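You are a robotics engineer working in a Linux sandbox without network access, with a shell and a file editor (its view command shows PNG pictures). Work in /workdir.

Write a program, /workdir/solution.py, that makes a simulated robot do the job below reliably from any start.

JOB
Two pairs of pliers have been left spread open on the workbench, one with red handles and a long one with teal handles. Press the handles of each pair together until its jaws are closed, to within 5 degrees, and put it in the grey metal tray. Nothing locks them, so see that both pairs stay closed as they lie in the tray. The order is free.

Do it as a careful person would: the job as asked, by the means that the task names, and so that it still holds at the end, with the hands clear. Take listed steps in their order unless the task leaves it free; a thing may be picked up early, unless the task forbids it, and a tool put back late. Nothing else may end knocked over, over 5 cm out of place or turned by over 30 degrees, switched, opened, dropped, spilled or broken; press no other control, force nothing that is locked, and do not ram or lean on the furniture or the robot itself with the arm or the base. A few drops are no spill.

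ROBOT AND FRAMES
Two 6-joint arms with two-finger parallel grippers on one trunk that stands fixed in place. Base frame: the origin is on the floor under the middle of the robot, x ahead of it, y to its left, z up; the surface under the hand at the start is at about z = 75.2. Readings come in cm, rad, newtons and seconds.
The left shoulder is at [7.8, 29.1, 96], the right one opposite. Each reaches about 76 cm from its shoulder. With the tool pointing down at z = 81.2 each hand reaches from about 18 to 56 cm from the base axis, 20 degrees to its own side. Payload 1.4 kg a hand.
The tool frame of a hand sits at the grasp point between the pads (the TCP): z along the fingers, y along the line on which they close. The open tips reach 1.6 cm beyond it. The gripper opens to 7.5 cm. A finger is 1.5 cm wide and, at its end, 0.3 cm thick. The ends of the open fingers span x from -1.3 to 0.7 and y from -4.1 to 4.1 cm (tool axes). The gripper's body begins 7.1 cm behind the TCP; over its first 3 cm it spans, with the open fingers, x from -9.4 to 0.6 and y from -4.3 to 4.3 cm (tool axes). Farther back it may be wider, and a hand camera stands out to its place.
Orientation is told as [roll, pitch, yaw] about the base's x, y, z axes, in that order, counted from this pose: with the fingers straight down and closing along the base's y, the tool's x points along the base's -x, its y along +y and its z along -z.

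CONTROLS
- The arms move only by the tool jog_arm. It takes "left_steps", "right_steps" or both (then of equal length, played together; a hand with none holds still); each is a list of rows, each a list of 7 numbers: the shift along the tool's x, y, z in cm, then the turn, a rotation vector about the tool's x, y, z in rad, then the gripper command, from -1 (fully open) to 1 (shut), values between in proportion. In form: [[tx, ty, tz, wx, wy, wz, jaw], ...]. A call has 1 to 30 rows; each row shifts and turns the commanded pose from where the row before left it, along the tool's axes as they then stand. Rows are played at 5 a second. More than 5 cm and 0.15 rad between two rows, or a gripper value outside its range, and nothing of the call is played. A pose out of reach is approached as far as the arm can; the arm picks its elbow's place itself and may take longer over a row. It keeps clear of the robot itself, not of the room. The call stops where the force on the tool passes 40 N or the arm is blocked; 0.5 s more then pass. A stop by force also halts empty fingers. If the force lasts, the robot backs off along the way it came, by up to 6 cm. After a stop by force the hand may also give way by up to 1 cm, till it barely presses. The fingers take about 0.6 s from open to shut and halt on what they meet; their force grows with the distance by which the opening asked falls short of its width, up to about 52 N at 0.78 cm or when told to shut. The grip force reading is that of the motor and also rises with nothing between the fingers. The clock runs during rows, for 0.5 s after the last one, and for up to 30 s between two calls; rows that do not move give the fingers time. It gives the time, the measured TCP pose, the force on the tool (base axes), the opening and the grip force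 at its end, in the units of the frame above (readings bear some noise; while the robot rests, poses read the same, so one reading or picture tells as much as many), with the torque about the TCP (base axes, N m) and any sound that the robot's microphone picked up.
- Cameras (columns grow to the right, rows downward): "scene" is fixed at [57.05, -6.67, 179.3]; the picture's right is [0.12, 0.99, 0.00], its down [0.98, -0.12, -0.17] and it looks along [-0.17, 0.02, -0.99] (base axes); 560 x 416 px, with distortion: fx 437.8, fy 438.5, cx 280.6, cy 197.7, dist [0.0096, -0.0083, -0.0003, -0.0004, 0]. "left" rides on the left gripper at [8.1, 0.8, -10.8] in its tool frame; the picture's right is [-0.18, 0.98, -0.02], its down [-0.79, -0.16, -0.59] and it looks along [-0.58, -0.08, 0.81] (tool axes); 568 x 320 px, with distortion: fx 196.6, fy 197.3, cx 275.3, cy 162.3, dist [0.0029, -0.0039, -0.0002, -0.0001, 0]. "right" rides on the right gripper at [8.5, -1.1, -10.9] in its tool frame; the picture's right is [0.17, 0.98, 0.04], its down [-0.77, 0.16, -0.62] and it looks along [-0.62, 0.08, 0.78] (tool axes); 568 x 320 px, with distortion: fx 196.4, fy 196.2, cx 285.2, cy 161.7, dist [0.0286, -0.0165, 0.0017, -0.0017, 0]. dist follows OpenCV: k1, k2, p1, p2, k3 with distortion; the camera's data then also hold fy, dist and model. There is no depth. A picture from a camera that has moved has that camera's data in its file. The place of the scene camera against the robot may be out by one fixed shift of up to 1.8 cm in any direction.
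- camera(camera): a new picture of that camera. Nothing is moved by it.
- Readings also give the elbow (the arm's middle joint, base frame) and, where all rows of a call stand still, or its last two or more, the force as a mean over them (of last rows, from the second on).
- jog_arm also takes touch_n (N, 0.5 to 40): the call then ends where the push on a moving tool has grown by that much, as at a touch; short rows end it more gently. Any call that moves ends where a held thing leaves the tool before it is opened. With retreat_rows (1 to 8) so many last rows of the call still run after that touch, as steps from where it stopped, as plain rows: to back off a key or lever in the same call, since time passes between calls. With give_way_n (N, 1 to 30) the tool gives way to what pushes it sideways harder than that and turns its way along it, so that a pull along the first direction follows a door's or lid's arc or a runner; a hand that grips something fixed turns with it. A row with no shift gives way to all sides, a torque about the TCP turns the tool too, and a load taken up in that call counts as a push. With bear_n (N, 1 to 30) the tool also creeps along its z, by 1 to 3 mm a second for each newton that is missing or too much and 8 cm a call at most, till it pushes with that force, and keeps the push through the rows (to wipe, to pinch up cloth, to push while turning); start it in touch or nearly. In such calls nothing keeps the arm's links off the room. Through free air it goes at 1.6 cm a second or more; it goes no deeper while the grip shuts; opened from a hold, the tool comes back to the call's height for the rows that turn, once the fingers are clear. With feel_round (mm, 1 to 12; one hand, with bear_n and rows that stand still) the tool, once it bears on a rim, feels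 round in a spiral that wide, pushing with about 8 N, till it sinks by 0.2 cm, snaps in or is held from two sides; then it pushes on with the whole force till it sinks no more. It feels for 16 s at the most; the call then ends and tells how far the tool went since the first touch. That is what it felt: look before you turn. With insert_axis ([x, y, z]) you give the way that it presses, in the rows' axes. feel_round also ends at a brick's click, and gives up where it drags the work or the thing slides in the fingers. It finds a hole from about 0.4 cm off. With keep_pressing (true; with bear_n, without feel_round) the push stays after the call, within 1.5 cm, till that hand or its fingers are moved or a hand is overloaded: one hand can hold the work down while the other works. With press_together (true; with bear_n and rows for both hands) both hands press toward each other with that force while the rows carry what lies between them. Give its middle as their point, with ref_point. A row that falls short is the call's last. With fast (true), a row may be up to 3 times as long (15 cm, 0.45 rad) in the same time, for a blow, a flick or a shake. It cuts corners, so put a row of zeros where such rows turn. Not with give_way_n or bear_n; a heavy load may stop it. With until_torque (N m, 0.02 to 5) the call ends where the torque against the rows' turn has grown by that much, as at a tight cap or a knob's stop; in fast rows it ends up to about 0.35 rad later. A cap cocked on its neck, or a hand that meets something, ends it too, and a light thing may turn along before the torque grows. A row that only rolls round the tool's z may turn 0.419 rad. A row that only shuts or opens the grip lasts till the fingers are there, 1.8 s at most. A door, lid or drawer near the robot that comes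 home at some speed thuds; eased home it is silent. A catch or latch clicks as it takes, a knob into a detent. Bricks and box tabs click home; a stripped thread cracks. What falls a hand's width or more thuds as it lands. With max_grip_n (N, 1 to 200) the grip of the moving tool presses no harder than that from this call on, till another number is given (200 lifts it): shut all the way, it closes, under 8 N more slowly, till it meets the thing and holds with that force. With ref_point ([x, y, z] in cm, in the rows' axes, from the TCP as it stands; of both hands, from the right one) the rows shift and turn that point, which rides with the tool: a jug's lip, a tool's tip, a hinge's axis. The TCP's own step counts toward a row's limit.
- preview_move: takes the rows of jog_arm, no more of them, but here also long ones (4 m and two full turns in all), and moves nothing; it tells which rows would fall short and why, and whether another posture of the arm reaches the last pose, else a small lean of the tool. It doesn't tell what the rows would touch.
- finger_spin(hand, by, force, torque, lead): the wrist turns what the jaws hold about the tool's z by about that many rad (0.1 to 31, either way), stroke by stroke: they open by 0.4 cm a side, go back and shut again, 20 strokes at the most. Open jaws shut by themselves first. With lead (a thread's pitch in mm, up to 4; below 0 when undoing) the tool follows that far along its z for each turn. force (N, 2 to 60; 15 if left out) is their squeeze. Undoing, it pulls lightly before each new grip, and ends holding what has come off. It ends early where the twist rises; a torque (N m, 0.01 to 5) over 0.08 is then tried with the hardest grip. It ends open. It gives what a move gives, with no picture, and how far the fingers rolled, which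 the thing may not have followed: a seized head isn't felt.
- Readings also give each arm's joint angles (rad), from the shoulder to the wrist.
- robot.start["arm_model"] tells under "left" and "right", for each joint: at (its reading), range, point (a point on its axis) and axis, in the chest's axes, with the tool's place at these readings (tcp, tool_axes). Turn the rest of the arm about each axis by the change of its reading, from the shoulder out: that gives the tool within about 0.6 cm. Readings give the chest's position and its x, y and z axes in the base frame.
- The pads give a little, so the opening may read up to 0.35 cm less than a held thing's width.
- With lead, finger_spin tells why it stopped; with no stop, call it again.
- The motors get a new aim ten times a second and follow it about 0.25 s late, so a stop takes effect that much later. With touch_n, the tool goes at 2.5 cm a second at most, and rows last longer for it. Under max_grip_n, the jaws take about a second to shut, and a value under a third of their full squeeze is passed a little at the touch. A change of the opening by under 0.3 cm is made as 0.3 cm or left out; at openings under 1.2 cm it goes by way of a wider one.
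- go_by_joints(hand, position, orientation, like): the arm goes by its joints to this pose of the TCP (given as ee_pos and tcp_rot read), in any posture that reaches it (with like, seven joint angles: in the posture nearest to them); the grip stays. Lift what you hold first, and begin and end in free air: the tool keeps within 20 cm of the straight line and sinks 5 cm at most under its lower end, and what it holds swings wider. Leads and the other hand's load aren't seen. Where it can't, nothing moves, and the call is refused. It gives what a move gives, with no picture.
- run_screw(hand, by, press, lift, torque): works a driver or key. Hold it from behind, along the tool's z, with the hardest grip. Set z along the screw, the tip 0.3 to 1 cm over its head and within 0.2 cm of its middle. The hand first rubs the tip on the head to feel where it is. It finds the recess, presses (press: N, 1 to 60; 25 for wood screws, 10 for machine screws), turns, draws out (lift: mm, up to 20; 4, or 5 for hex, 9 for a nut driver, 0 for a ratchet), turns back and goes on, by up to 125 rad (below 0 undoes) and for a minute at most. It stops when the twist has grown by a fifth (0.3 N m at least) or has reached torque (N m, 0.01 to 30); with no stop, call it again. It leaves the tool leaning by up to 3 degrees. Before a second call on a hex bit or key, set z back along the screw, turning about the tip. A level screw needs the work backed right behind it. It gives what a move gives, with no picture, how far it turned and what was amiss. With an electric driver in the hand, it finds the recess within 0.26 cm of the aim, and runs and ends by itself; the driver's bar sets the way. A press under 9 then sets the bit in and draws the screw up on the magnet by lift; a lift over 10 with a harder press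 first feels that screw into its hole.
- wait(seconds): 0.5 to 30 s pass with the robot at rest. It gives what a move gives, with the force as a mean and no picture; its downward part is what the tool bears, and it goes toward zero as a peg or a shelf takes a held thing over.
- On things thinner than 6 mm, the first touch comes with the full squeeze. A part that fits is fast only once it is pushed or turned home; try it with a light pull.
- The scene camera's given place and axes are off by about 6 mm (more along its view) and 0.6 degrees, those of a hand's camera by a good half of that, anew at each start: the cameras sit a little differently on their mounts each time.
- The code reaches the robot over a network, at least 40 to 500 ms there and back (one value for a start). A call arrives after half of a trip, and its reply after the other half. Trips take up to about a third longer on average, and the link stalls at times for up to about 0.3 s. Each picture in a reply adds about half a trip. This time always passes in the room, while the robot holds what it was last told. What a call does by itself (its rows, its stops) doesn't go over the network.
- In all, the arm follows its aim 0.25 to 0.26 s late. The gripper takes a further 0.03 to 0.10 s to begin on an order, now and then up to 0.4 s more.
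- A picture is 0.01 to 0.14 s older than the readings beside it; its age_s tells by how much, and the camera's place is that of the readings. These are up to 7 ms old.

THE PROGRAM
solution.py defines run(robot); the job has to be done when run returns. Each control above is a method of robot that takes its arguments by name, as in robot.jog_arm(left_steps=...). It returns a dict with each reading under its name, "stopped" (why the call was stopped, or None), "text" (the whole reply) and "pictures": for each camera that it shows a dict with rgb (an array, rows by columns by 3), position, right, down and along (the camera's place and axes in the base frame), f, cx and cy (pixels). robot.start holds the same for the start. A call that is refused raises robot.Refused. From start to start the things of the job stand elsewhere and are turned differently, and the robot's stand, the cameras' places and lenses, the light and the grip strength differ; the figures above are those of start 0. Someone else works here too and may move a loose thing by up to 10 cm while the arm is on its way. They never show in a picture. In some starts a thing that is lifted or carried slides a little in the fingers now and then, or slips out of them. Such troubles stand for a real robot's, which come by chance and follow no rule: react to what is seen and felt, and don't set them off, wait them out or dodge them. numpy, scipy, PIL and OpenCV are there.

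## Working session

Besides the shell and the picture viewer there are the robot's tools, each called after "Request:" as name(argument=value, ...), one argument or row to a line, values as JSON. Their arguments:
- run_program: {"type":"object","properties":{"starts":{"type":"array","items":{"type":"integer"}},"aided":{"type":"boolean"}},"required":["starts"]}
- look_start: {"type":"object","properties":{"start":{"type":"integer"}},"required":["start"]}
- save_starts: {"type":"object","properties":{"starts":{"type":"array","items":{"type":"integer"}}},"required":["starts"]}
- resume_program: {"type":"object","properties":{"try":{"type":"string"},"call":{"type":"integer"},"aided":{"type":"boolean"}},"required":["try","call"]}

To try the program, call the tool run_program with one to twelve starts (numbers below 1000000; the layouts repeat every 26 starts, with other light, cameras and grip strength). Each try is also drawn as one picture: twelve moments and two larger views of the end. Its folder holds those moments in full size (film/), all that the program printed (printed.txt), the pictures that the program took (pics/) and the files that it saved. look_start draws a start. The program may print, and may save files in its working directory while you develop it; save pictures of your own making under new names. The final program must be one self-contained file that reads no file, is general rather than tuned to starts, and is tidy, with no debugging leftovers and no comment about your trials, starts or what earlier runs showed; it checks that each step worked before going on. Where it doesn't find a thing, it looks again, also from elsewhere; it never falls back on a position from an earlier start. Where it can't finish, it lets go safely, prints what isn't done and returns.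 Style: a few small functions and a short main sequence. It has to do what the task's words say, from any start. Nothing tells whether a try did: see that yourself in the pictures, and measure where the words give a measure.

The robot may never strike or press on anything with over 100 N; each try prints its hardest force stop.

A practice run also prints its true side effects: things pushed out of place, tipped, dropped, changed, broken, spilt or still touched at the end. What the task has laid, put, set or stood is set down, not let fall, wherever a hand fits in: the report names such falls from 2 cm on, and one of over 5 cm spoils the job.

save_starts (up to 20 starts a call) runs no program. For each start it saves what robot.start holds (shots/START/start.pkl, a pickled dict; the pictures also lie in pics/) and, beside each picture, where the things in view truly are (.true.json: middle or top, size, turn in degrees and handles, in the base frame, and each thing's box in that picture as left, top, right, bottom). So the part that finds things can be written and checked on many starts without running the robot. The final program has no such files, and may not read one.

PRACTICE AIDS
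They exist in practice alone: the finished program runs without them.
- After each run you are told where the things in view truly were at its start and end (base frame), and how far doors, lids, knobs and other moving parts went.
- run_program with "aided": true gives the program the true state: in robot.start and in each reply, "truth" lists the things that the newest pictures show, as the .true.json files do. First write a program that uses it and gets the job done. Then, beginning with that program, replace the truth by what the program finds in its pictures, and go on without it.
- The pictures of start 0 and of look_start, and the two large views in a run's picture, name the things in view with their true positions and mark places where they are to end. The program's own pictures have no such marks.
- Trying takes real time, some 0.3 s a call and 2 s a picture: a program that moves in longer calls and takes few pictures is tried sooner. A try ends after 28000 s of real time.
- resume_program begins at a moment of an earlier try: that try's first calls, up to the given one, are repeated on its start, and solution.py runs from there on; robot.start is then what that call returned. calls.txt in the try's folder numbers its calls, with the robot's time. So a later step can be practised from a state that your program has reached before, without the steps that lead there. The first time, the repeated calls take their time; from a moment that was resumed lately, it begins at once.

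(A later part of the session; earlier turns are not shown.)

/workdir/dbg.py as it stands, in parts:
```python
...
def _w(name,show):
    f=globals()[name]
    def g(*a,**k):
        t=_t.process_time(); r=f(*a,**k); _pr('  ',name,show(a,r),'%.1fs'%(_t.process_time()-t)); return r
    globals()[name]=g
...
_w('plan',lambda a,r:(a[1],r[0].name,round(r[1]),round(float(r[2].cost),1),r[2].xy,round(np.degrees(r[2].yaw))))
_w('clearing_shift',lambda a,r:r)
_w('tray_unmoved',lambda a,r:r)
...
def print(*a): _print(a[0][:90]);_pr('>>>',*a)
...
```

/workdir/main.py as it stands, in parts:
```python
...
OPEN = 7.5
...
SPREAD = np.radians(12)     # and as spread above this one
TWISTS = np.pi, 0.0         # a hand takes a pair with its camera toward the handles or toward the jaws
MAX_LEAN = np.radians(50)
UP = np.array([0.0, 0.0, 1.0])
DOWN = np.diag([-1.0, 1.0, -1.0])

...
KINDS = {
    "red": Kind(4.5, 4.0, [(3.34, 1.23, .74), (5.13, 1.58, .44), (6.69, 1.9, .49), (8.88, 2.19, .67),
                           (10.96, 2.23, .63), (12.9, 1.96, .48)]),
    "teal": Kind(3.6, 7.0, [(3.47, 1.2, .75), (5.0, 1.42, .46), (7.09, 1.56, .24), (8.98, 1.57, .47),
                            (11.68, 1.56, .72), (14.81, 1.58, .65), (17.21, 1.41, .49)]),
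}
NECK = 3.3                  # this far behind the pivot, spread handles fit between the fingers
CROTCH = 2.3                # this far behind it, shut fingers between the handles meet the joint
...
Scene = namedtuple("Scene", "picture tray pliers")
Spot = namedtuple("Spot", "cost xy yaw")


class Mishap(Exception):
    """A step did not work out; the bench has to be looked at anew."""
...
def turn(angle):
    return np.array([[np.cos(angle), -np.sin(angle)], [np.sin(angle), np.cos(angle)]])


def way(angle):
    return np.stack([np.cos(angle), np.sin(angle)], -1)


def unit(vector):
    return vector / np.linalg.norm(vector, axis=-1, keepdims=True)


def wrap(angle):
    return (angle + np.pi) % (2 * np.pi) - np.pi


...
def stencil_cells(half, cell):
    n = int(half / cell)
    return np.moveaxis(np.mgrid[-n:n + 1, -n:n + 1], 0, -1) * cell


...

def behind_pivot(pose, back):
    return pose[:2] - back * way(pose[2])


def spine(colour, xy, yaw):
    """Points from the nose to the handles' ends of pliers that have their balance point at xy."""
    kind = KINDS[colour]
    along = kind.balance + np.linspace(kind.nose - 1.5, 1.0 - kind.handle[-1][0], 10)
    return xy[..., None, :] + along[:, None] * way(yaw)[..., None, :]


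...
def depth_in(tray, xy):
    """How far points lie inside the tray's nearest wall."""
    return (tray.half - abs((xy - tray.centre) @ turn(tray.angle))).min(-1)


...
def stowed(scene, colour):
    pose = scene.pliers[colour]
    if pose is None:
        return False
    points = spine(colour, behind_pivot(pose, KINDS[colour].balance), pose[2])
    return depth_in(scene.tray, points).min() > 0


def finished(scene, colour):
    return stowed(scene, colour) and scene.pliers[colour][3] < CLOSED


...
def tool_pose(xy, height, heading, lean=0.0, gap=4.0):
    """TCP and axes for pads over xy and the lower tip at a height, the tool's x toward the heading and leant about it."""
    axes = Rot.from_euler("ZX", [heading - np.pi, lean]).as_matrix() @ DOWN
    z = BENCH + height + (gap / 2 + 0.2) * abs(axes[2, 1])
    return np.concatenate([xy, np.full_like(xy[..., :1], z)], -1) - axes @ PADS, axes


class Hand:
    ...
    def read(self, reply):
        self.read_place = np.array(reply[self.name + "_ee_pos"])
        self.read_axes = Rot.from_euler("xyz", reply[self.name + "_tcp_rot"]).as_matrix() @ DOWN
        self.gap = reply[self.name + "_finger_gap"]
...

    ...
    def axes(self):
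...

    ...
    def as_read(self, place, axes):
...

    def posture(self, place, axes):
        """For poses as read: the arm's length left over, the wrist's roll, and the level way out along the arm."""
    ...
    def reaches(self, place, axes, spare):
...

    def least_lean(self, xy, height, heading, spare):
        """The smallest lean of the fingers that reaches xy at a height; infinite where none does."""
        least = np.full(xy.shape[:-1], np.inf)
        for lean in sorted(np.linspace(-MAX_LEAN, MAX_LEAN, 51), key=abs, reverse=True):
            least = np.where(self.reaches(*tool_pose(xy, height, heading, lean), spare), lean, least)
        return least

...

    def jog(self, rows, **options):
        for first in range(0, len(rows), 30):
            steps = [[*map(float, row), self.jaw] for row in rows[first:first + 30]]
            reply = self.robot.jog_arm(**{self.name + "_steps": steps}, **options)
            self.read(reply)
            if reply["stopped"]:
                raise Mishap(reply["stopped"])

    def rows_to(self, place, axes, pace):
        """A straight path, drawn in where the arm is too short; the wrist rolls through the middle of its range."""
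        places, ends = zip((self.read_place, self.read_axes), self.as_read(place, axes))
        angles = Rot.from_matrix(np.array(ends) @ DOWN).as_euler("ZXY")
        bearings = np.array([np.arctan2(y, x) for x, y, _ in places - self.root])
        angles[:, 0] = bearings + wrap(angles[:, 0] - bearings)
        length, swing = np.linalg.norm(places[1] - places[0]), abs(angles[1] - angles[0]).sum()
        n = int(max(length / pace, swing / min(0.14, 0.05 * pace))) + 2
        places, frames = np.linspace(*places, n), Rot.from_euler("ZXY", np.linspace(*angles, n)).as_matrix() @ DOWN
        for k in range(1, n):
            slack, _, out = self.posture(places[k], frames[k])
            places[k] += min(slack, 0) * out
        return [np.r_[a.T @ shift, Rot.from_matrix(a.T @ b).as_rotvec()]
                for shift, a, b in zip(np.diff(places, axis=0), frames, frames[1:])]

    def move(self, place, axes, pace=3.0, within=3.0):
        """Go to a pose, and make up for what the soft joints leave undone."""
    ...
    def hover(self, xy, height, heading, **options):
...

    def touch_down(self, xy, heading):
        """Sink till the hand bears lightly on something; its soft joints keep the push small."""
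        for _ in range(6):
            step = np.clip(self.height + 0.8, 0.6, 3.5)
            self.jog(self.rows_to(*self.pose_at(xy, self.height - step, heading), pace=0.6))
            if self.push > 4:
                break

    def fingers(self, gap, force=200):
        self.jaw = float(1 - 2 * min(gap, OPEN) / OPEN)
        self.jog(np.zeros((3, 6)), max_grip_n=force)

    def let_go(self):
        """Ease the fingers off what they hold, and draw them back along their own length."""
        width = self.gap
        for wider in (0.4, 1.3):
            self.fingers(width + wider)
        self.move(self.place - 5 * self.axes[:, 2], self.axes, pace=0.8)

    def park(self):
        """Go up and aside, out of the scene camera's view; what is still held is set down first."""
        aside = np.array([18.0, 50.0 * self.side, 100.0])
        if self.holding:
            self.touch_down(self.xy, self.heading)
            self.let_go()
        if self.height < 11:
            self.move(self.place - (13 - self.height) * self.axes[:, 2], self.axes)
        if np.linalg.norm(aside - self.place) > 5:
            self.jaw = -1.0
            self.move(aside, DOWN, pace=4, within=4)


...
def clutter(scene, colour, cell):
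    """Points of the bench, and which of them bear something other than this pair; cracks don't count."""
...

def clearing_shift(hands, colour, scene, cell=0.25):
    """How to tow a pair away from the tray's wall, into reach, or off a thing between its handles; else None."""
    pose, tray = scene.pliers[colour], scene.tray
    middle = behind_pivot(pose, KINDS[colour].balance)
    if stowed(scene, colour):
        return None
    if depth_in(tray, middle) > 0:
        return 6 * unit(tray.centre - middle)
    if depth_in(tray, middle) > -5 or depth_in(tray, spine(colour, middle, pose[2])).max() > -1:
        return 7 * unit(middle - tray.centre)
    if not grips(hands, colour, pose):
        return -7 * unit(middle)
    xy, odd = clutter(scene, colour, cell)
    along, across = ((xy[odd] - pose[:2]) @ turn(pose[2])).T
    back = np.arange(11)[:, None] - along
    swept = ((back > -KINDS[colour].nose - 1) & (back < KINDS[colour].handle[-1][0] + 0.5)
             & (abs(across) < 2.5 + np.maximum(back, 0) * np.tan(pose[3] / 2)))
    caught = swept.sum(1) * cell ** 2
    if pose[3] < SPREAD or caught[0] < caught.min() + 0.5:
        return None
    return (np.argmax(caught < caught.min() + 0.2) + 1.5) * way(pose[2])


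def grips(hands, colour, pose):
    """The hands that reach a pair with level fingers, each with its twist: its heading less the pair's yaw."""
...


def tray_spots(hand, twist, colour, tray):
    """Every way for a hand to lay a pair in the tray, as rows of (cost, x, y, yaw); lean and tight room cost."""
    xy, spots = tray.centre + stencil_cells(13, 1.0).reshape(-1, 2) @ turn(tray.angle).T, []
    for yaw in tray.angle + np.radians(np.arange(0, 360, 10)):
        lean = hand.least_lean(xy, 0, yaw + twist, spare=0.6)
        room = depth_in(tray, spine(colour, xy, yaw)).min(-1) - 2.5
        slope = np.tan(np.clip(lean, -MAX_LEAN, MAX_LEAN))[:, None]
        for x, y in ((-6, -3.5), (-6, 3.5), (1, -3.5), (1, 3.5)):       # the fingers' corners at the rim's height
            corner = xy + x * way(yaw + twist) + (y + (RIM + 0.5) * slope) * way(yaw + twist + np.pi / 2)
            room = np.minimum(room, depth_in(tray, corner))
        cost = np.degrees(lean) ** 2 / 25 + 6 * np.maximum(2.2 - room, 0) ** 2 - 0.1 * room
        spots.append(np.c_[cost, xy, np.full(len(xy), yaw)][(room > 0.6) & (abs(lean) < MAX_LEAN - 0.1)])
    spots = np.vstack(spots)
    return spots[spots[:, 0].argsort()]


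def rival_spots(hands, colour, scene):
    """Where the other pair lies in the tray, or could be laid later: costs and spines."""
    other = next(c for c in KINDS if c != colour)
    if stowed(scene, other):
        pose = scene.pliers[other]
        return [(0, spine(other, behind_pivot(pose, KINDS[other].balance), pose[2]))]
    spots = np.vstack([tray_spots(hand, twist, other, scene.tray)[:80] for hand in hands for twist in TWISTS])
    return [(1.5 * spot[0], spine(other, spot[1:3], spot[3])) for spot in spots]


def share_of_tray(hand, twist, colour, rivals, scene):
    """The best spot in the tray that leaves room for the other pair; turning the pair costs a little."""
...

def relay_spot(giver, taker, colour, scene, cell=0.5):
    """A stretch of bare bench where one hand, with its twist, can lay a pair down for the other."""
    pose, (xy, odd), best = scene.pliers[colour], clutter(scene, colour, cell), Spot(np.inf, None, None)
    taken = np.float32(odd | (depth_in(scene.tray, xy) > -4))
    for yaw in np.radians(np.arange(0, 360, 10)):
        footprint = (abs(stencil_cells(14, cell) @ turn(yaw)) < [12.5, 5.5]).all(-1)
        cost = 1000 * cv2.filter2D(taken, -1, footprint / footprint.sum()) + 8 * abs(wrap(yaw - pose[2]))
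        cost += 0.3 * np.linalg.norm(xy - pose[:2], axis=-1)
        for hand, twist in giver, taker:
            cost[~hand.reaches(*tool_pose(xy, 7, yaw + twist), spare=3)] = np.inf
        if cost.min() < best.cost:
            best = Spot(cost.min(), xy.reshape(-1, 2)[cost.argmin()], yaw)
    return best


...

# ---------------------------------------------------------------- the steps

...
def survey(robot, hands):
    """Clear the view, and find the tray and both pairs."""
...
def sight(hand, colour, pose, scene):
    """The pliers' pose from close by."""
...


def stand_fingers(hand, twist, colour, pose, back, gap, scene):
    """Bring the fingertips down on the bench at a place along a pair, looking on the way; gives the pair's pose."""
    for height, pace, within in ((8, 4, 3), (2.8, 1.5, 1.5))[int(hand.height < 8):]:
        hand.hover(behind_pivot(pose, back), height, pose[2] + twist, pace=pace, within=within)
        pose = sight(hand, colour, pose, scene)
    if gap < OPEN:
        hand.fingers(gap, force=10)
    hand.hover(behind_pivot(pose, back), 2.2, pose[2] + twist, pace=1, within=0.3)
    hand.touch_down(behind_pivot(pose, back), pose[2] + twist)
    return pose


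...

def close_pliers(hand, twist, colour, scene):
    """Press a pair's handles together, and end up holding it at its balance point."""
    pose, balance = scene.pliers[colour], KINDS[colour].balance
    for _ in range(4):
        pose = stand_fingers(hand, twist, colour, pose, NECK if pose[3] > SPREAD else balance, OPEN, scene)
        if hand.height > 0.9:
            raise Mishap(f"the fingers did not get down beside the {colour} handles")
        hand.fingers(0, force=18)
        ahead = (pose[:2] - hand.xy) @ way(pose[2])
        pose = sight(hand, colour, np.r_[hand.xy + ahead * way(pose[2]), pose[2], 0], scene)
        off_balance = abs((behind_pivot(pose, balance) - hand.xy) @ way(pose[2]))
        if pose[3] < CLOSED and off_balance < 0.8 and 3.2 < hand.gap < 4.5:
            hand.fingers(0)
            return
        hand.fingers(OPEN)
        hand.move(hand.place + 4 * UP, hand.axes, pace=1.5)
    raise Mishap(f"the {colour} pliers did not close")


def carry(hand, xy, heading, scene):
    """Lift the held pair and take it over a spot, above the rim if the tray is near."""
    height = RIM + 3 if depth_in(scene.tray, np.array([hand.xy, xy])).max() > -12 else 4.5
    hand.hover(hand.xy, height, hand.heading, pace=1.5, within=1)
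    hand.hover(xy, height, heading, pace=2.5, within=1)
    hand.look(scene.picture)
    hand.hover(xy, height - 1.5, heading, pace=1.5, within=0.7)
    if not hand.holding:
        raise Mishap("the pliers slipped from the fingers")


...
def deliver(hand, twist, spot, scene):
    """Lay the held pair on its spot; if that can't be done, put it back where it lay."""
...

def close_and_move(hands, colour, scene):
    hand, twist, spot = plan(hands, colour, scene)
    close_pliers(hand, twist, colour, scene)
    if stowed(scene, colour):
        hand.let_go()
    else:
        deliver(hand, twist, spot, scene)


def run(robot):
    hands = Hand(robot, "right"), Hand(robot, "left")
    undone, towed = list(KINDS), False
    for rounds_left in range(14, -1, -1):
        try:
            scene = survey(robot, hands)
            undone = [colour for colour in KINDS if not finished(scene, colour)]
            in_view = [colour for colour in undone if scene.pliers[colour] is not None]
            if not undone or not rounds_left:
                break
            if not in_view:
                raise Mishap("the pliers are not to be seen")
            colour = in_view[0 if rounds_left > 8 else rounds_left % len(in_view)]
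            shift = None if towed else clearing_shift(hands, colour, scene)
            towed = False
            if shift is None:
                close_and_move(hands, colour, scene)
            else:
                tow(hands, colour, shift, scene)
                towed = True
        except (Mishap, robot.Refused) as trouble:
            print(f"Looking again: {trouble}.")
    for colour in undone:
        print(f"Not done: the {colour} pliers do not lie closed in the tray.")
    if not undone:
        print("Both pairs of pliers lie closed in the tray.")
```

Request:
run_program(
  starts=[14,10,2,8],
  aided=true,
)

```text
start 14: the program ran to its end; ended at 212 s after 106 calls; force stops 0; side effects: none; picture: runs/009_start14/film.png
truly, at the start (base frame, cm): combination pliers handle middle [42.7, 9.4, 76.4], turned to 32.0 degrees (shut 0.0, open 32.0); combination pliers middle [38.5, 9.1, 76.4], turned 76.0 degrees; copper scrap tray top [66.2, -10.7, 76.0], turned 92.0 degrees; long pliers handle middle [40.7, -17.8, 76.4], turned to 32.0 degrees (shut 0.0, open 32.0); long pliers middle [36.2, -19.7, 76.4], turned 88.0 degrees; steel hammer middle [45.3, 35.4, 77.3], turned 133.0 degrees; tied copper hank middle [28.3, -38.8, 76.9], turned 96.0 degrees; long screwdriver middle [48.7, -32.2, 76.8], turned 104.0 degrees; bearing housing middle [49.3, 63.5, 79.2], turned 42.0 degrees; copper scrap tray middle [66.2, -10.7, 78.5], turned 92.0 degrees; bent washer's raised half middle [53.1, 21.1, 76.0], turned to 0.0 degrees (shut 0.0, open 30.0); bent washer middle [54.1, 22.1, 76.0], turned 45.0 degrees
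truly, at the end (base frame, cm): combination pliers handle middle [69.2, -12.8, 76.7], turned to 0.0 degrees (shut 0.0, open 32.0); combination pliers middle [67.4, -12.9, 76.7], turned 90.0 degrees; copper scrap tray top [66.2, -10.6, 76.0], turned 92.0 degrees; long pliers handle middle [61.4, -11.5, 76.7], turned to 0.0 degrees (shut 0.0, open 32.0); long pliers middle [60.2, -12.2, 76.8], turned 91.0 degrees; tied copper hank middle [28.3, -38.8, 76.9], turned 96.0 degrees; steel hammer middle [45.3, 35.4, 77.3], turned 133.0 degrees; bearing housing middle [49.3, 63.5, 79.2], turned 42.0 degrees; long screwdriver middle [48.7, -32.2, 76.8], turned 104.0 degrees
truly, parts that move: combination pliers handle turns from 0 (shut) to 32 (open) degrees: 32 at the start, -0 to 32 on the way, 0 at the end; long pliers handle turns from 0 (shut) to 32 (open) degrees: 32 at the start, -0 to 32 on the way, 0 at the end; bent washer's raised half turns from 0 (shut) to 30 (open) degrees: 0 at the start, 0 to 0 on the way, 0 at the end
Looking again: stopped in row 2 (right hand): the held thing left the tool; the commanded 
Both pairs of pliers lie closed in the tray.

start 10: the program ran to its end; ended at 181 s after 95 calls; force stops 0; side effects: none; picture: runs/009_start10/film.png
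truly, at the start (base frame, cm): combination pliers handle middle [47.9, 6.4, 75.2], turned to 32.0 degrees (shut 0.0, open 32.0); combination pliers middle [43.7, 5.7, 75.2], turned 81.0 degrees; copper scrap tray top [70.3, -19.9, 74.7], turned 85.0 degrees; long pliers handle middle [42.9, -19.2, 75.2], turned to 32.0 degrees (shut 0.0, open 32.0); long pliers middle [38.7, -21.9, 75.2], turned 98.0 degrees; tied copper hank middle [34.0, -49.2, 75.5], turned 97.0 degrees; steel hammer middle [54.4, 31.5, 75.9], turned 29.0 degrees; long screwdriver middle [48.5, -43.8, 75.5], turned 90.0 degrees; bearing housing middle [60.2, 59.0, 78.3], turned 51.0 degrees; copper scrap tray middle [70.3, -19.9, 77.3], turned 85.0 degrees
truly, at the end (base frame, cm): combination pliers handle middle [74.0, -23.1, 75.5], turned to 0.1 degrees (shut 0.0, open 32.0); combination pliers middle [72.3, -22.9, 75.5], turned 79.0 degrees; copper scrap tray top [70.3, -19.9, 74.7], turned 85.0 degrees; long pliers handle middle [67.3, -22.3, 75.5], turned to 0.0 degrees (shut 0.0, open 32.0); long pliers middle [66.0, -22.9, 75.5], turned 85.0 degrees; tied copper hank middle [34.0, -49.2, 75.5], turned 97.0 degrees; long screwdriver middle [48.4, -43.8, 75.5], turned 90.0 degrees
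truly, parts that move: combination pliers handle turns from 0 (shut) to 32 (open) degrees: 32 at the start, -0 to 32 on the way, 0.1 at the end; long pliers handle turns from 0 (shut) to 32 (open) degrees: 32 at the start, -0 to 32 on the way, 0 at the end; bent washer's raised half turns from 0 (shut) to 30 (open) degrees: 0 at the start, 0 to 0 on the way, 0 at the end; scrap scale tare button slides from 0 (shut) to 2 (open) mm: -0 at the start, -0 to -0 on the way, -0 at the end
Looking again: the teal pliers are no longer where they were.
Both pairs of pliers lie closed in the tray.

start 2: the program ran to its end; ended at 122 s after 77 calls; force stops 0; side effects: none; picture: runs/009_start2/film.png
truly, at the start (base frame, cm): combination pliers handle middle [36.3, 9.2, 74.8], turned to 32.0 degrees (shut 0.0, open 32.0); combination pliers middle [32.3, 7.7, 74.8], turned 92.0 degrees; copper scrap tray top [64.3, -9.3, 74.3], turned 97.0 degrees; long pliers handle middle [38.0, -15.5, 74.8], turned to 32.0 degrees (shut 0.0, open 32.0); long pliers middle [34.3, -18.9, 74.8], turned 107.0 degrees; bent washer's raised half middle [47.1, 23.9, 74.3], turned to 0.0 degrees (shut 0.0, open 30.0); bent washer middle [47.2, 25.3, 74.3], turned 89.0 degrees; tied copper hank middle [55.8, 20.1, 75.1], turned 89.0 degrees; tied copper hank middle [24.2, -43.8, 75.1], turned 124.0 degrees; steel hammer middle [38.0, 29.0, 75.4], turned 98.0 degrees; long screwdriver middle [49.6, -33.8, 75.1], turned 94.0 degrees; copper scrap tray middle [64.3, -9.3, 76.8], turned 97.0 degrees
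truly, at the end (base frame, cm): combination pliers handle middle [67.1, -13.1, 75.1], turned to -0.0 degrees (shut 0.0, open 32.0); combination pliers middle [65.5, -13.8, 75.1], turned 110.0 degrees; copper scrap tray top [64.3, -9.3, 74.3], turned 97.0 degrees; long pliers handle middle [59.3, -12.9, 75.1], turned to 0.2 degrees (shut 0.0, open 32.0); long pliers middle [58.4, -13.9, 75.1], turned 107.0 degrees; tied copper hank middle [24.2, -43.8, 75.1], turned 124.0 degrees; steel hammer middle [38.0, 29.0, 75.4], turned 98.0 degrees; bearing housing middle [41.1, 67.8, 77.9], turned 134.0 degrees; long screwdriver middle [49.6, -33.8, 75.1], turned 94.0 degrees
truly, parts that move: combination pliers handle turns from 0 (shut) to 32 (open) degrees: 32 at the start, -0 to 32 on the way, -0 at the end; long pliers handle turns from 0 (shut) to 32 (open) degrees: 32 at the start, -0 to 32 on the way, 0.2 at the end; bent washer's raised half turns from 0 (shut) to 30 (open) degrees: 0 at the start, 0 to 0 on the way, 0 at the end; scrap scale tare button slides from 0 (shut) to 2 (open) mm: -0 at the start, -0 to -0 on the way, -0 at the end
Both pairs of pliers lie closed in the tray.

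start 8: the program ran to its end; ended at 253 s after 133 calls; force stops 0; side effects: none; picture: runs/009_start8/film.png
truly, at the start (base frame, cm): combination pliers handle middle [45.0, 12.0, 76.1], turned to 32.0 degrees (shut 0.0, open 32.0); combination pliers middle [40.8, 11.8, 76.1], turned 75.0 degrees; copper scrap tray top [69.0, -11.4, 75.6], turned 91.0 degrees; long pliers handle middle [41.0, -14.3, 76.1], turned to 32.0 degrees (shut 0.0, open 32.0); long pliers middle [36.2, -15.6, 76.1], turned 79.0 degrees; tied copper hank middle [24.3, -41.1, 76.6], turned 69.0 degrees; bent washer's raised half middle [55.3, 32.3, 75.6], turned to 0.0 degrees (shut 0.0, open 30.0); bent washer middle [55.5, 33.7, 75.6], turned 82.0 degrees; steel hammer middle [45.4, 36.3, 76.9], turned 48.0 degrees; tied copper hank middle [68.0, 15.3, 76.6], turned 73.0 degrees; long screwdriver middle [48.4, -38.0, 76.3], turned 83.0 degrees
truly, at the end (base frame, cm): combination pliers handle middle [72.6, -15.3, 76.4], turned to 0.0 degrees (shut 0.0, open 32.0); combination pliers middle [70.8, -15.4, 76.4], turned 88.0 degrees; copper scrap tray top [69.1, -11.4, 75.6], turned 91.0 degrees; long pliers handle middle [66.3, -13.1, 76.4], turned to 0.1 degrees (shut 0.0, open 32.0); long pliers middle [65.1, -13.8, 76.4], turned 92.0 degrees; tied copper hank middle [24.3, -41.1, 76.6], turned 69.0 degrees; long screwdriver middle [48.4, -38.0, 76.3], turned 83.0 degrees; steel hammer middle [45.4, 36.3, 76.9], turned 48.0 degrees
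truly, parts that move: combination pliers handle turns from 0 (shut) to 32 (open) degrees: 32 at the start, -0 to 32 on the way, 0 at the end; long pliers handle turns from 0 (shut) to 32 (open) degrees: 32 at the start, -0 to 32 on the way, 0.1 at the end; bent washer's raised half turns from 0 (shut) to 30 (open) degrees: 0 at the start, 0 to 0 on the way, 0 at the end
Looking again: stopped in row 11 (right hand): the held thing left the tool; the commanded
Looking again: neither hand can bring the red pliers to the tray.
Both pairs of pliers lie closed in the tray.
```

```bash
cd /workdir && cat > lg.sh <<'E'
#!/bin/bash
# usage: lg.sh run from to
awk -v a=$2 -v b=$3 '/^[0-9]/{t=$1} t>=a && t<=b' runs/$1/dbg.txt | sed -e "s/; the commanded pose.*//" -e "s/{'max_grip_n': [0-9]*}//" -e "s/np.float64//" -e "s/[,']//g" -e "s/  */ /g" -e "s/ [0-9.]*s$//" -e "s/ pads//" -e "s/ eul//" -e "s/array//g" -e "s/right/R/g" -e "s/ left / L /" | cut -c1-170
E
for r in 009_start14 009_start8; do ./lg.sh $r 0 999 | grep -B7 -A9 -m1 ">>> Look"; echo; done; ./lg.sh 009_start8 0 999 | grep -e plan -e ">>>" -e clearing -e find_tray
```

```text
146.0 R 6 [ 39.09 -19.4 ] h -0.28 [-80.4 -0.5 0.2] gap 7.45 0.1 F [-1.1 -1.0 5.8] 
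150.5 R 3 [ 39.17 -19.36] h -0.26 [-80.2 -0.3 0.3] gap 3.59 16.4 F [-1.5 -0.5 4.8] 
 PIC R (comb [68.1 -8.2 76.7] 0.0 ) (comb [67.4 -12.9 76.7] 90.0 0) (long [36.3 -12.1 76.4] -0.0 ) (long [37.2 -19.1 76.5] 100.0 0) (long [48.7 -32.2 76.8] 104.0 2)
 pose_error [ 1.47 -0.1 -0.74 -1.29 -0.55 5.84]
 fit teal 0.84 [ 37.77 -12.52 99.88 0.53]
152.8 R 3 [ 39.22 -19.41] h -0.20 [-80. -0.2 0.5] gap 3.54 54.9 F [-2.9 -0.3 6.0] 
154.8 R 6 [ 38.35 -19.84] h 6.34 [-80.2 -2.7 -0.7] gap 3.54 53.7 F [0.2 -0.3 -7.4] 
>>> Looking again: stopped in row 2 (R hand): the held thing L the tool
158.0 R 2 [ 39.29 -19.44] h 12.47 [-80.3 0.6 0.1] gap 0.0 37.8 F [-1.5 -0.9 -2.4] 
161.1 R 11 [ 18.28 -49.77] h 23.26 [-0.2 0.3 -0.8] gap 7.5 0.1 F [-2.8 4.8 -4.3] 
 PIC scene (comb [68.1 -8.2 76.7] 0.0 ) (comb [67.4 -12.9 76.7] 90.0 0) (long [36.1 -12.4 76.4] 4.5 ) (long [37.4 -19.4 76.4] 104.0 0) (long [48.7 -32.2 76.8] 104.0 2)
 find_tray (([ 67.95 -10.8 ]) (1.5) ([11.95 16.8 ]))
 find_pliers (red ([69.59 -8.57 90.53 -0.61]) 0.71)
 find_pliers (teal ([ 37.52 -12.81 106.22 4.56]) 0.93)
 clearing_shift None
 plan (teal R 0 9.8 ([ 62. -12.96]) 92)
170.7 R 11 [ 39.36 -19.69] h 8.19 [-73.5 -0.2 -0.1] gap 7.5 0.0 F [-5.9 -1.5 -0.2] 

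71.5 R 3 [34.78 8.6 ] h 0.31 [-49. 0.2 0.4] gap 3.93 15.5 F [-1.2 -3.2 5.3] 
 PIC R (comb [33.1 11.4 76.0] -0.0 ) (comb [35.6 7.4 76.1] 131.0 0) (long [37.9 -8.6 76.0] 32.0 ) (long [36.2 -15.6 76.1] 79.0 0)
 pose_error [-0.94 0.04 0.05 -0.2 -0.51 1.71]
 fit red 0.79 [ 32.19 11.45 131.06 -0.43]
73.3 R 3 [34.72 8.62] h 0.36 [-48.9 0.1 0.5] gap 3.9 50.5 F [-1.6 -1.7 4.6] 
75.1 R 6 [34.17 7.68] h 4.69 [-48.8 -3.4 -0.8] gap 3.9 50.6 F [-0.4 -0.7 -4.7] 
76.3 R 3 [34.75 8.53] h 8.35 [-48.8 0.1 -0.4] gap 3.9 51.2 F [1.0 1.3 -5.6] 
>>> Looking again: stopped in row 11 (R hand): the held thing L the tool
83.2 R 15 [ 18.49 -50.04] h 22.59 [-0.4 0.6 0. ] gap 7.5 0.1 F [-0.6 1.5 -2.2] 
 PIC scene (comb [52.1 -2.9 76.0] -0.0 ) (comb [51.0 -7.5 76.1] 85.0 0) (long [37.9 -8.6 76.0] 32.0 ) (long [36.2 -15.6 76.1] 79.0 0) (long [48.4 -38.0 76.3] 83.0 2)
 find_tray (([ 67.71 -11.4 ]) (0.5) ([12.8 16.6]))
 find_pliers (red ([51.03 -2.89 84.64 -0.39]) 0.84)
 find_pliers (teal ([36.61 -8.4 94.93 32.1 ]) 0.94)
 clearing_shift [-6.77 1.8 ]
90.6 R 14 [50.27 -7.86] h 8.72 [84.6 -8.6 0. ] gap 7.5 0.0 F [-10.8 -7.4 -1.1] 
 PIC R (comb [52.1 -2.9 76.0] -0.0 ) (comb [51.0 -7.5 76.1] 85.0 0) (long [37.9 -8.6 76.0] 32.0 ) (long [36.2 -15.6 76.1] 79.0 0) (long [48.4 -38.0 76.3] 83.0 2)
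 pose_error [-1.1 0.38 -0.02 0.37 0.41 1.76]

 find_tray (([ 67.71 -11.4 ]) (0.5) ([12.8 16.6]))
 clearing_shift None
 plan (red L 0 8.6 ([35. 8.5]) 130)
 find_tray (([ 67.71 -11.4 ]) (0.5) ([12.8 16.6]))
 clearing_shift None
 plan (red R 0 62.5 ([ 66.75 -15.41]) 90)
>>> Looking again: stopped in row 11 (R hand): the held thing L the tool
 find_tray (([ 67.71 -11.4 ]) (0.5) ([12.8 16.6]))
 clearing_shift [-6.77 1.8 ]
 find_tray (([ 67.71 -11.45]) (0.5) ([12.8 16.55]))
>>> Looking again: neither hand can bring the red pliers to the tray.
 find_tray (([ 67.71 -11.45]) (0.5) ([12.8 16.55]))
 clearing_shift [-6.98 0.49]
 find_tray (([ 67.71 -11.45]) (0.5) ([12.8 16.55]))
 plan (red R 0 52.2 ([ 68.74 -14.44]) 90)
 find_tray (([ 67.71 -11.4 ]) (0.5) ([12.8 16.6]))
 clearing_shift None
 plan (teal R 3 25.7 ([ 62.73 -13.45]) 90)
 find_tray (([ 67.71 -11.45]) (0.5) ([12.8 16.55]))
>>> Both pairs of pliers lie closed in the tray.
```

```bash
cd /workdir && ./lg.sh 009_start8 91 150 | grep -v -e pose_error -e find_ | sed 's/(long.*//' ; ./lg.sh 009_start14 100 128 | grep -v -e pose_error -e find_ | sed 's/(comb[^)]*)//g'
```

```text
92.8 R 5 [50.22 -7.8 ] h 2.64 [85.2 -4. 0.5] gap 7.5 0.0 F [-10.9 -6.4 0.4] 
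 PIC R (comb [52.1 -2.9 76.0] -0.0 ) (comb [51.0 -7.5 76.1] 85.0 0) 
 fit red 0.98 [50.94 -2.92 84.82 -0.54]
99.0 R 3 [50.18 -7.52] h 2.42 [85.5 -3.8 0.3] gap 0.1 0.1 F [3.5 2.1 -0.2] 
99.8 R 1 [50.7 -7.86] h 2.72 [84.7 -2.8 -0.1] gap 0.1 0.0 F [-7.5 -4.2 0.5] 
100.6 R 1 [50.44 -7.95] h 2.16 [84.6 -1.8 -0.1] gap 0.1 0.1 F [0.6 1.4 1.4] 
102.2 R 5 [50.46 -7.97] h 0.16 [84.9 -1.7 -0.1] gap 0.1 0.2 F [4.3 2.7 4.6] 
105.6 R 14 [45.51 -4.24] h 0.25 [85. -3.3 1. ] gap 0.06 0.0 F [0.8 -3.5 3.7] 
107.0 R 3 [45.78 -3.93] h 0.50 [85.1 3.1 -0.6] gap 0.1 0.1 F [-11.9 -7.8 1.2] 
108.7 R 5 [45.93 -3.97] h 4.02 [85. 3.5 -0.3] gap 0.1 0.0 F [-4.8 -3.4 -1.2] 
109.8 R 3 [44.65 -5.55] h 11.69 [85. 3.7 -0.2] gap 0.1 0.1 F [1.5 0.7 -1.0] [R hand out of reach approached as far as the arm can: row 3 (row 3: joint 4 at its end (1 is 
113.3 R 14 [ 18.09 -49.92] h 22.83 [-0.1 0.5 -0.4] gap 7.5 0.0 F [-2.9 4.9 -4.1] 
 PIC scene (comb [47.5 0.7 76.0] 6.5 ) (comb [46.2 -3.9 76.1] 83.0 0) 
>>> Looking again: neither hand can bring the red pliers to the tray.
 PIC scene (comb [47.5 0.7 76.0] 6.5 ) (comb [46.2 -3.9 76.1] 83.0 0) 
 clearing_shift [-6.98 0.49]
127.6 R 14 [45.85 -4.26] h 8.62 [86.7 -0.1 -0.6] gap 7.5 0.1 F [-9.0 -7.0 0.0] 
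 PIC R (comb [47.5 0.7 76.0] 6.5 ) (comb [46.2 -3.9 76.1] 83.0 0) 
 fit red 0.95 [46.26 0.72 86.22 5.93]
129.6 R 4 [46.06 -4.38] h 3.05 [86.4 -0.1 -0.4] gap 7.5 0.1 F [-0.9 -0.4 2.1] 
 PIC R (comb [47.5 0.7 76.0] 6.5 ) (comb [46.2 -3.9 76.1] 83.0 0) 
 fit red 0.96 [46.29 0.7 86.07 5.88]
135.8 R 3 [45.86 -4.58] h 2.55 [86.3 0.5 0.5] gap 0.1 0.0 F [-0.2 -1.7 0.5] 
136.6 R 1 [46.12 -4.23] h 2.33 [86.4 -0.2 -0.2] gap 0.1 0.0 F [1.2 -0.6 1.0] 
138.4 R 6 [46.04 -4.08] h 0.21 [86.1 -0.5 -0.3] gap 0.1 0.1 F [-0.1 -0.4 3.6] 
139.4 R 2 [46.11 -4.2 ] h 0.13 [85.9 -0.3 -0.1] gap 0.1 1.1 F [-7.9 -6.0 7.1] 
142.7 R 13 [42.33 -2.19] h 0.19 [85.5 -6.3 1. ] gap 0.06 0.2 F [8.8 2.4 4.9] 
144.5 R 6 [39.23 -0.84] h 0.29 [86.3 -0.1 -0.8] gap 0.04 0.1 F [11.1 3.7 2.4] 
145.8 R 3 [38.45 -0.64] h 0.27 [86.9 4.8 0.5] gap 0.08 0.1 F [-7.1 -6.9 3.0] 
147.2 R 4 [37.91 -0.67] h 3.01 [86.7 7.5 1.3] gap 0.1 0.0 F [-3.6 -3.1 -1.8] 
148.7 R 4 [38.82 -0.65] h 11.31 [86.8 6.8 0.4] gap 0.1 0.0 F [2.4 4.1 0.1] [R hand out of reach approached as far as the arm can: row 4 (row 4: joint 4 at its end (1 is a
100.9 R 2 [ 69.67 -12.63] h -0.01 [-88.7 25.5 0.6] gap 3.89 53.9 F [9.3 1.5 3.4] 
102.2 R 2 [ 69.6 -12.59] h -0.08 [-88.7 25.7 0.6] gap 3.89 53.7 F [-4.2 -1.0 4.2] 
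103.6 R 3 [ 69.85 -12.61] h -0.07 [-89. 26.2 0.9] gap 4.28 0.1 F [2.5 0.4 4.2] 
105.3 R 3 [ 70.1 -12.55] h -0.03 [-89.4 26.7 1.4] gap 5.13 0.2 F [-5.4 -1.5 4.0] 
107.5 R 7 [ 65.59 -13.48] h 0.25 [-89.2 19.6 -0.7] gap 5.17 0.1 F [9.1 1.2 -2.6] 
109.7 R 7 [ 67.41 -12.63] h 4.03 [-89.2 25.4 0.9] gap 5.17 0.0 F [9.5 2.4 -1.3] 
111.2 R 3 [ 63.89 -12.7 ] h 12.76 [-88.5 26.6 1.1] gap 5.17 0.0 F [2.9 -0.1 -0.5] 
115.0 R 15 [ 18.01 -49.62] h 23.43 [-0.7 0.8 -0.2] gap 7.47 0.0 F [-0.2 -0.1 -1.7] 
 PIC scene   (long [36.8 -12.6 76.4] 32.0 ) (long [36.2 -19.7 76.4] 88.0 0) (long [48.7 -32.2 76.8] 104.0 2)
 clearing_shift None
 plan (teal R 0 6.2 ([ 62. -12.96]) 92)
124.3 R 11 [ 38.32 -16.35] h 7.81 [-75.5 -0.5 -0.4] gap 7.47 0.0 F [-5.1 -1.4 0.1] 
 PIC R   (long [36.8 -12.6 76.4] 32.0 ) (long [36.2 -19.7 76.4] 88.0 0) (long [48.7 -32.2 76.8] 104.0 2)
 fit teal 0.93 [ 38.19 -13.04 104.1 32.59]
126.9 R 4 [ 39.44 -16.22] h 2.95 [-76.2 0.7 0.2] gap 7.47 0.1 F [-3.1 -2.3 1.4] 
 PIC R   (long [36.8 -12.6 76.4] 32.0 ) (long [36.2 -19.7 76.4] 88.0 0) (long [48.7 -32.2 76.8] 104.0 2)
 fit teal 0.86 [ 38.29 -13.06 103.64 32.9 ]
```

```bash
cd /workdir && python3 - <<'E'
s=open('main.py').read()
def between(a,b,new):
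    global s
    i=s.index(a);j=s.index(b,i)
    s=s[:i]+new+s[j:]
def rep(a,b):
    global s
    assert a in s,a
    s=s.replace(a,b)
rep('MAX_LEAN = np.radians(50)\n','LEANS = np.radians(sorted(range(-50, 51, 2), key=abs))      # leaning the fingers lengthens the reach\n')
between('    def least_lean(','    def jog(','''    def least_lean(self, xy, heading):
        """The smallest lean of the fingers that reaches down to xy with some to spare; infinite where none does."""
        least = np.full(xy.shape[:-1], np.inf)
        for lean in LEANS[-7::-1]:
            least[self.reaches(*tool_pose(xy, 0, heading, lean), spare=0.6)] = lean
        return least

    def pose_at(self, xy, height, heading):
        """The pose for a place, leant no more than its reach calls for."""
        poses = [tool_pose(xy, height, heading, lean, self.gap) for lean in LEANS]
        slack = [self.posture(*self.as_read(*pose))[0] for pose in poses]
        return poses[np.argmax(np.minimum(slack, 0.4) - 4 * abs(LEANS))]

''')
rep('hand.least_lean(xy, 0, yaw + twist, spare=0.6)','hand.least_lean(xy, yaw + twist)')
rep('np.clip(lean, -MAX_LEAN, MAX_LEAN)','np.clip(lean, -1, 1)')
rep('(abs(lean) < MAX_LEAN - 0.1)','np.isfinite(lean)')
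rep('min(slack, 0) * out','1.2 * min(slack, 0) * out')
between('    def touch_down(','    def fingers(','''    def touch_down(self, xy, heading):
        """Sink till the hand gets no deeper and bears lightly; its soft joints keep the push small."""
        for _ in range(7):
            height = self.height
            step = np.clip(height + 0.4, 0.6, 3)
            self.jog(self.rows_to(*self.pose_at(xy, height - step, heading), pace=0.6))
            if self.push > 10 or (self.push > 3.5 and height - self.height < 0.2):
                break

    def rise(self, to, pace=1.5):
        self.hover(self.xy, to, self.heading, pace=pace, within=1.5)

''')
between('    def let_go(','    def park(','''    def let_go(self):
        """Ease the fingers off what they hold, and lift them clear."""
        width = self.gap
        for wider in (0.4, 1.5):
            self.fingers(width + wider)
        self.rise(5, pace=0.8)

''')
rep("self.move(self.place - (13 - self.height) * self.axes[:, 2], self.axes)","self.rise(13, pace=2.5)")
rep("hand.move(hand.place + 4 * UP, hand.axes, pace=1.5)","hand.rise(3.5)")
rep('''def behind_pivot(pose, back):
    return pose[:2] - back * way(pose[2])
''','''def behind_pivot(pose, back, aside=0.0):
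    return pose[:2] + turn(pose[2]) @ [-back, aside]
''')
rep('''Spot = namedtuple("Spot", "cost xy yaw")
''','''Spot = namedtuple("Spot", "cost xy yaw")                # where a pair's balance point is to lie
Stroke = namedtuple("Stroke", "back aside shift")       # where shut fingers go down at a pair, and how they move
''')
between('def clearing_shift(','def tray_spots(','''def grips(hands):
    """Each hand with each twist: its heading less the yaw of the pair that it takes."""
    return [(hand, twist) for hand in hands for twist in (np.pi, 0.0)]


def level_grips(hands, colour, pose):
    xy = np.array([behind_pivot(pose, back) for back in (NECK, KINDS[colour].balance)])
    return [(hand, twist) for hand, twist in grips(hands) if hand.reaches(*tool_pose(xy, 2, pose[2] + twist), 1).all()]


''')
rep("TWISTS = np.pi, 0.0         # a hand takes a pair with its camera toward the handles or toward the jaws\n","")
rep("[tray_spots(hand, twist, other, scene.tray)[:80] for hand in hands for twist in TWISTS]","[tray_spots(*grip, other, scene.tray)[:80] for grip in grips(hands)]")
between('def relay_spot(','# ---------------------------------------------------------------- the steps','''def bench_spot(users, yaws, colour, scene, cell=0.5):
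    """A stretch of bare bench for a pair, near where it lies and well within reach of all the given grips."""
    pose, (xy, odd), best = scene.pliers[colour], clutter(scene, colour, cell), Spot(np.inf, None, None)
    taken = np.float32(odd | (depth_in(scene.tray, xy) > -4))
    for yaw in yaws:
        footprint = (abs(stencil_cells(14, cell) @ turn(yaw)) < [12.5, 5.5]).all(-1)
        cost = 1000 * cv2.filter2D(taken, -1, footprint / footprint.sum()) + 8 * abs(wrap(yaw - pose[2]))
        cost += 0.03 * ((xy - balance_point(colour, pose)) ** 2).sum(-1)
        for hand, twist in users:
            cost[~hand.reaches(*tool_pose(xy, 7, yaw + twist), spare=3)] = np.inf
        if cost.min() < best.cost:
            best = Spot(cost.min(), xy.reshape(-1, 2)[cost.argmin()], yaw)
    return best


def plan(hands, colour, scene):
    """The grip that takes a pair, and where to: the tray, or the bench if another grip reaches the tray better."""
    rivals = rival_spots(hands, colour, scene)
    shares = {grip: share_of_tray(*grip, colour, rivals, scene) for grip in grips(hands)}
    options = [(np.inf, None, None)]
    for grip in level_grips(hands, colour, scene.pliers[colour]):
        options.append((shares[grip].cost, grip, shares[grip]))
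        for taker, share in shares.items():
            if share.cost + RELAY < shares[grip].cost:
                relay = bench_spot([grip, taker], np.radians(np.arange(0, 360, 10)), colour, scene)
                options.append((share.cost + RELAY + relay.cost, grip, relay))
    _, grip, spot = min(options, key=lambda option: option[0])
    if grip is None:
        raise Mishap(f"neither hand can bring the {colour} pliers to the tray")
    return *grip, spot


def freeing_stroke(colour, scene, cell=0.25):
    """Draws a spread pair jaws first away from whatever its handles would catch; None if there is nothing."""
    pose, kind, (xy, odd) = scene.pliers[colour], KINDS[colour], clutter(scene, colour, cell)
    along, across = ((xy[odd] - pose[:2]) @ turn(pose[2])).T
    back = np.arange(11)[:, None] - along
    within = abs(across) < 2.5 + np.maximum(back, 0) * np.tan(pose[3] / 2)
    caught = (within & (back > -kind.nose - 1) & (back < kind.handle[-1][0] + 0.5)).sum(1) * cell ** 2
    if pose[3] < SPREAD or caught[0] < caught.min() + 0.5:
        return None
    distance = np.argmax(caught < caught.min() + 0.2) + 1.5
    return Stroke(CROTCH + 3, 0, (distance + 3) * way(pose[2]))


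def righting_stroke(hands, colour, scene):
    """Closes a pair that is open in the tray, or draws one off the tray's wall or into reach; None if not needed."""
    pose, tray, slot = scene.pliers[colour], scene.tray, KINDS[colour].balance + 1
    middle = balance_point(colour, pose)
    if stowed(scene, colour):
        far_side = np.sign(way(pose[2] + np.pi / 2) @ middle)
        aside, inward = far_side * (4.8 + 9 * np.tan(pose[3] / 2)), way(pose[2] - far_side * np.pi / 2)
        lengths = np.arange(0, 20, 0.5)
        clear = depth_in(tray, behind_pivot(pose, 9, aside) + lengths[:, None] * inward) > 5
        return Stroke(9, aside, max(lengths[clear], default=1) * inward)
    if depth_in(tray, middle) > 0:
        return Stroke(slot, 0, 7 * unit(tray.centre - middle))
    at_wall = depth_in(tray, middle) > -5 or depth_in(tray, spine(colour, middle, pose[2])).max() > -1
    if at_wall or not level_grips(hands, colour, pose):
        spot = min((bench_spot([grip], [pose[2]], colour, scene) for grip in grips(hands)), key=lambda spot: spot.cost)
        return Stroke(slot, 0, min(np.linalg.norm(spot.xy - middle) + 1.5, 12) * unit(spot.xy - middle))
    return None


''')
rep('''def spine(''','''def balance_point(colour, pose):
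    return behind_pivot(pose, KINDS[colour].balance)


def spine(''')
rep("behind_pivot(pose, KINDS[colour].balance), pose[2])","balance_point(colour, pose), pose[2])")
rep("behind_pivot(pose, KINDS[other].balance)","balance_point(other, pose)")
rep('LEANS = ','RELAY = 20                  # the cost of changing grips on the bench; a lean of n degrees costs n * n / 25\nLEANS = ')
between('def stand_fingers(','def close_pliers(','''def stand_fingers(hand, twist, colour, pose, place, gap, scene):
    """Bring the fingertips down at a place (back, aside) of a pair, looking on the way; gives the pair's pose."""
    for height, pace, within in ((8, 4, 3), (2.8, 1.5, 1.5))[int(hand.height < 8):]:
        hand.hover(behind_pivot(pose, *place), height, pose[2] + twist, pace=pace, within=within)
        pose = sight(hand, colour, pose, scene)
    if gap < OPEN:
        hand.fingers(gap, force=18)
    hand.hover(behind_pivot(pose, *place), 2.2, pose[2] + twist, pace=1, within=0.3)
    hand.touch_down(behind_pivot(pose, *place), pose[2] + twist)
    return pose


def drag(hands, colour, stroke, scene):
    """Slide a pair along with the tips of the shut fingers."""
    pose = scene.pliers[colour]
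    ends = behind_pivot(pose, stroke.back, stroke.aside) + [[0], [1]] * stroke.shift
    hand, twist = min(grips(hands), key=lambda grip: abs(grip[0].least_lean(ends, pose[2] + grip[1])).max())
    stand_fingers(hand, twist, colour, pose, (stroke.back, stroke.aside), 0, scene)
    hand.hover(hand.xy + stroke.shift, hand.height + 0.7, hand.heading, pace=0.6, within=1.5)
    hand.hover(hand.xy - 0.7 * unit(stroke.shift), hand.height + 1, hand.heading, pace=0.8)
    hand.rise(5, pace=1)


''')
rep("NECK if pose[3] > SPREAD else balance, OPEN, scene)","(NECK if pose[3] > SPREAD else balance, 0), OPEN, scene)")
rep("(behind_pivot(pose, balance) - hand.xy)","(balance_point(colour, pose) - hand.xy)")
rep("hand.hover(hand.xy, height, hand.heading, pace=1.5, within=1)","hand.rise(height)")
s=s[:s.index('def close_and_move(')]+'''def run(robot):
    hands = Hand(robot, "right"), Hand(robot, "left")
    undone, freed = list(KINDS), None
    for rounds_left in range(16, -1, -1):
        try:
            scene = survey(robot, hands)
            undone = [colour for colour in KINDS if not finished(scene, colour)]
            in_view = [colour for colour in undone if scene.pliers[colour] is not None]
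            if not undone or not rounds_left:
                break
            if not in_view:
                raise Mishap("the pliers are not to be seen")
            colour = in_view[0 if rounds_left > 9 else rounds_left % len(in_view)]
            if stroke := righting_stroke(hands, colour, scene):
                drag(hands, colour, stroke, scene)
            elif freed != colour and (stroke := freeing_stroke(colour, scene)):
                drag(hands, colour, stroke, scene)
                freed = colour
            else:
                freed = None
                hand, twist, spot = plan(hands, colour, scene)
                close_pliers(hand, twist, colour, scene)
                deliver(hand, twist, spot, scene)
        except (Mishap, robot.Refused) as trouble:
            print(f"Looking again: {trouble}.")
    for colour in undone:
        print(f"Not done: the {colour} pliers do not lie closed in the tray.")
    if not undone:
        print("Both pairs of pliers lie closed in the tray.")
'''
rep("UP = np.array([0.0, 0.0, 1.0])\n","")
open('main.py','w').write(s)
d=open('dbg.py').read()
d=d.replace("_w('clearing_shift',lambda a,r:r)","_w('freeing_stroke',lambda a,r:r);_w('righting_stroke',lambda a,r:r)")
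open('dbg.py','w').write(d)
E
python3 --version; python3 -m pyflakes main.py; grep -n "UP\b" main.py; cat main.py dbg.py > solution.py; python3 -c "import main"
```

```text
Python 3.13.15
python3.13: No module named pyflakes
```

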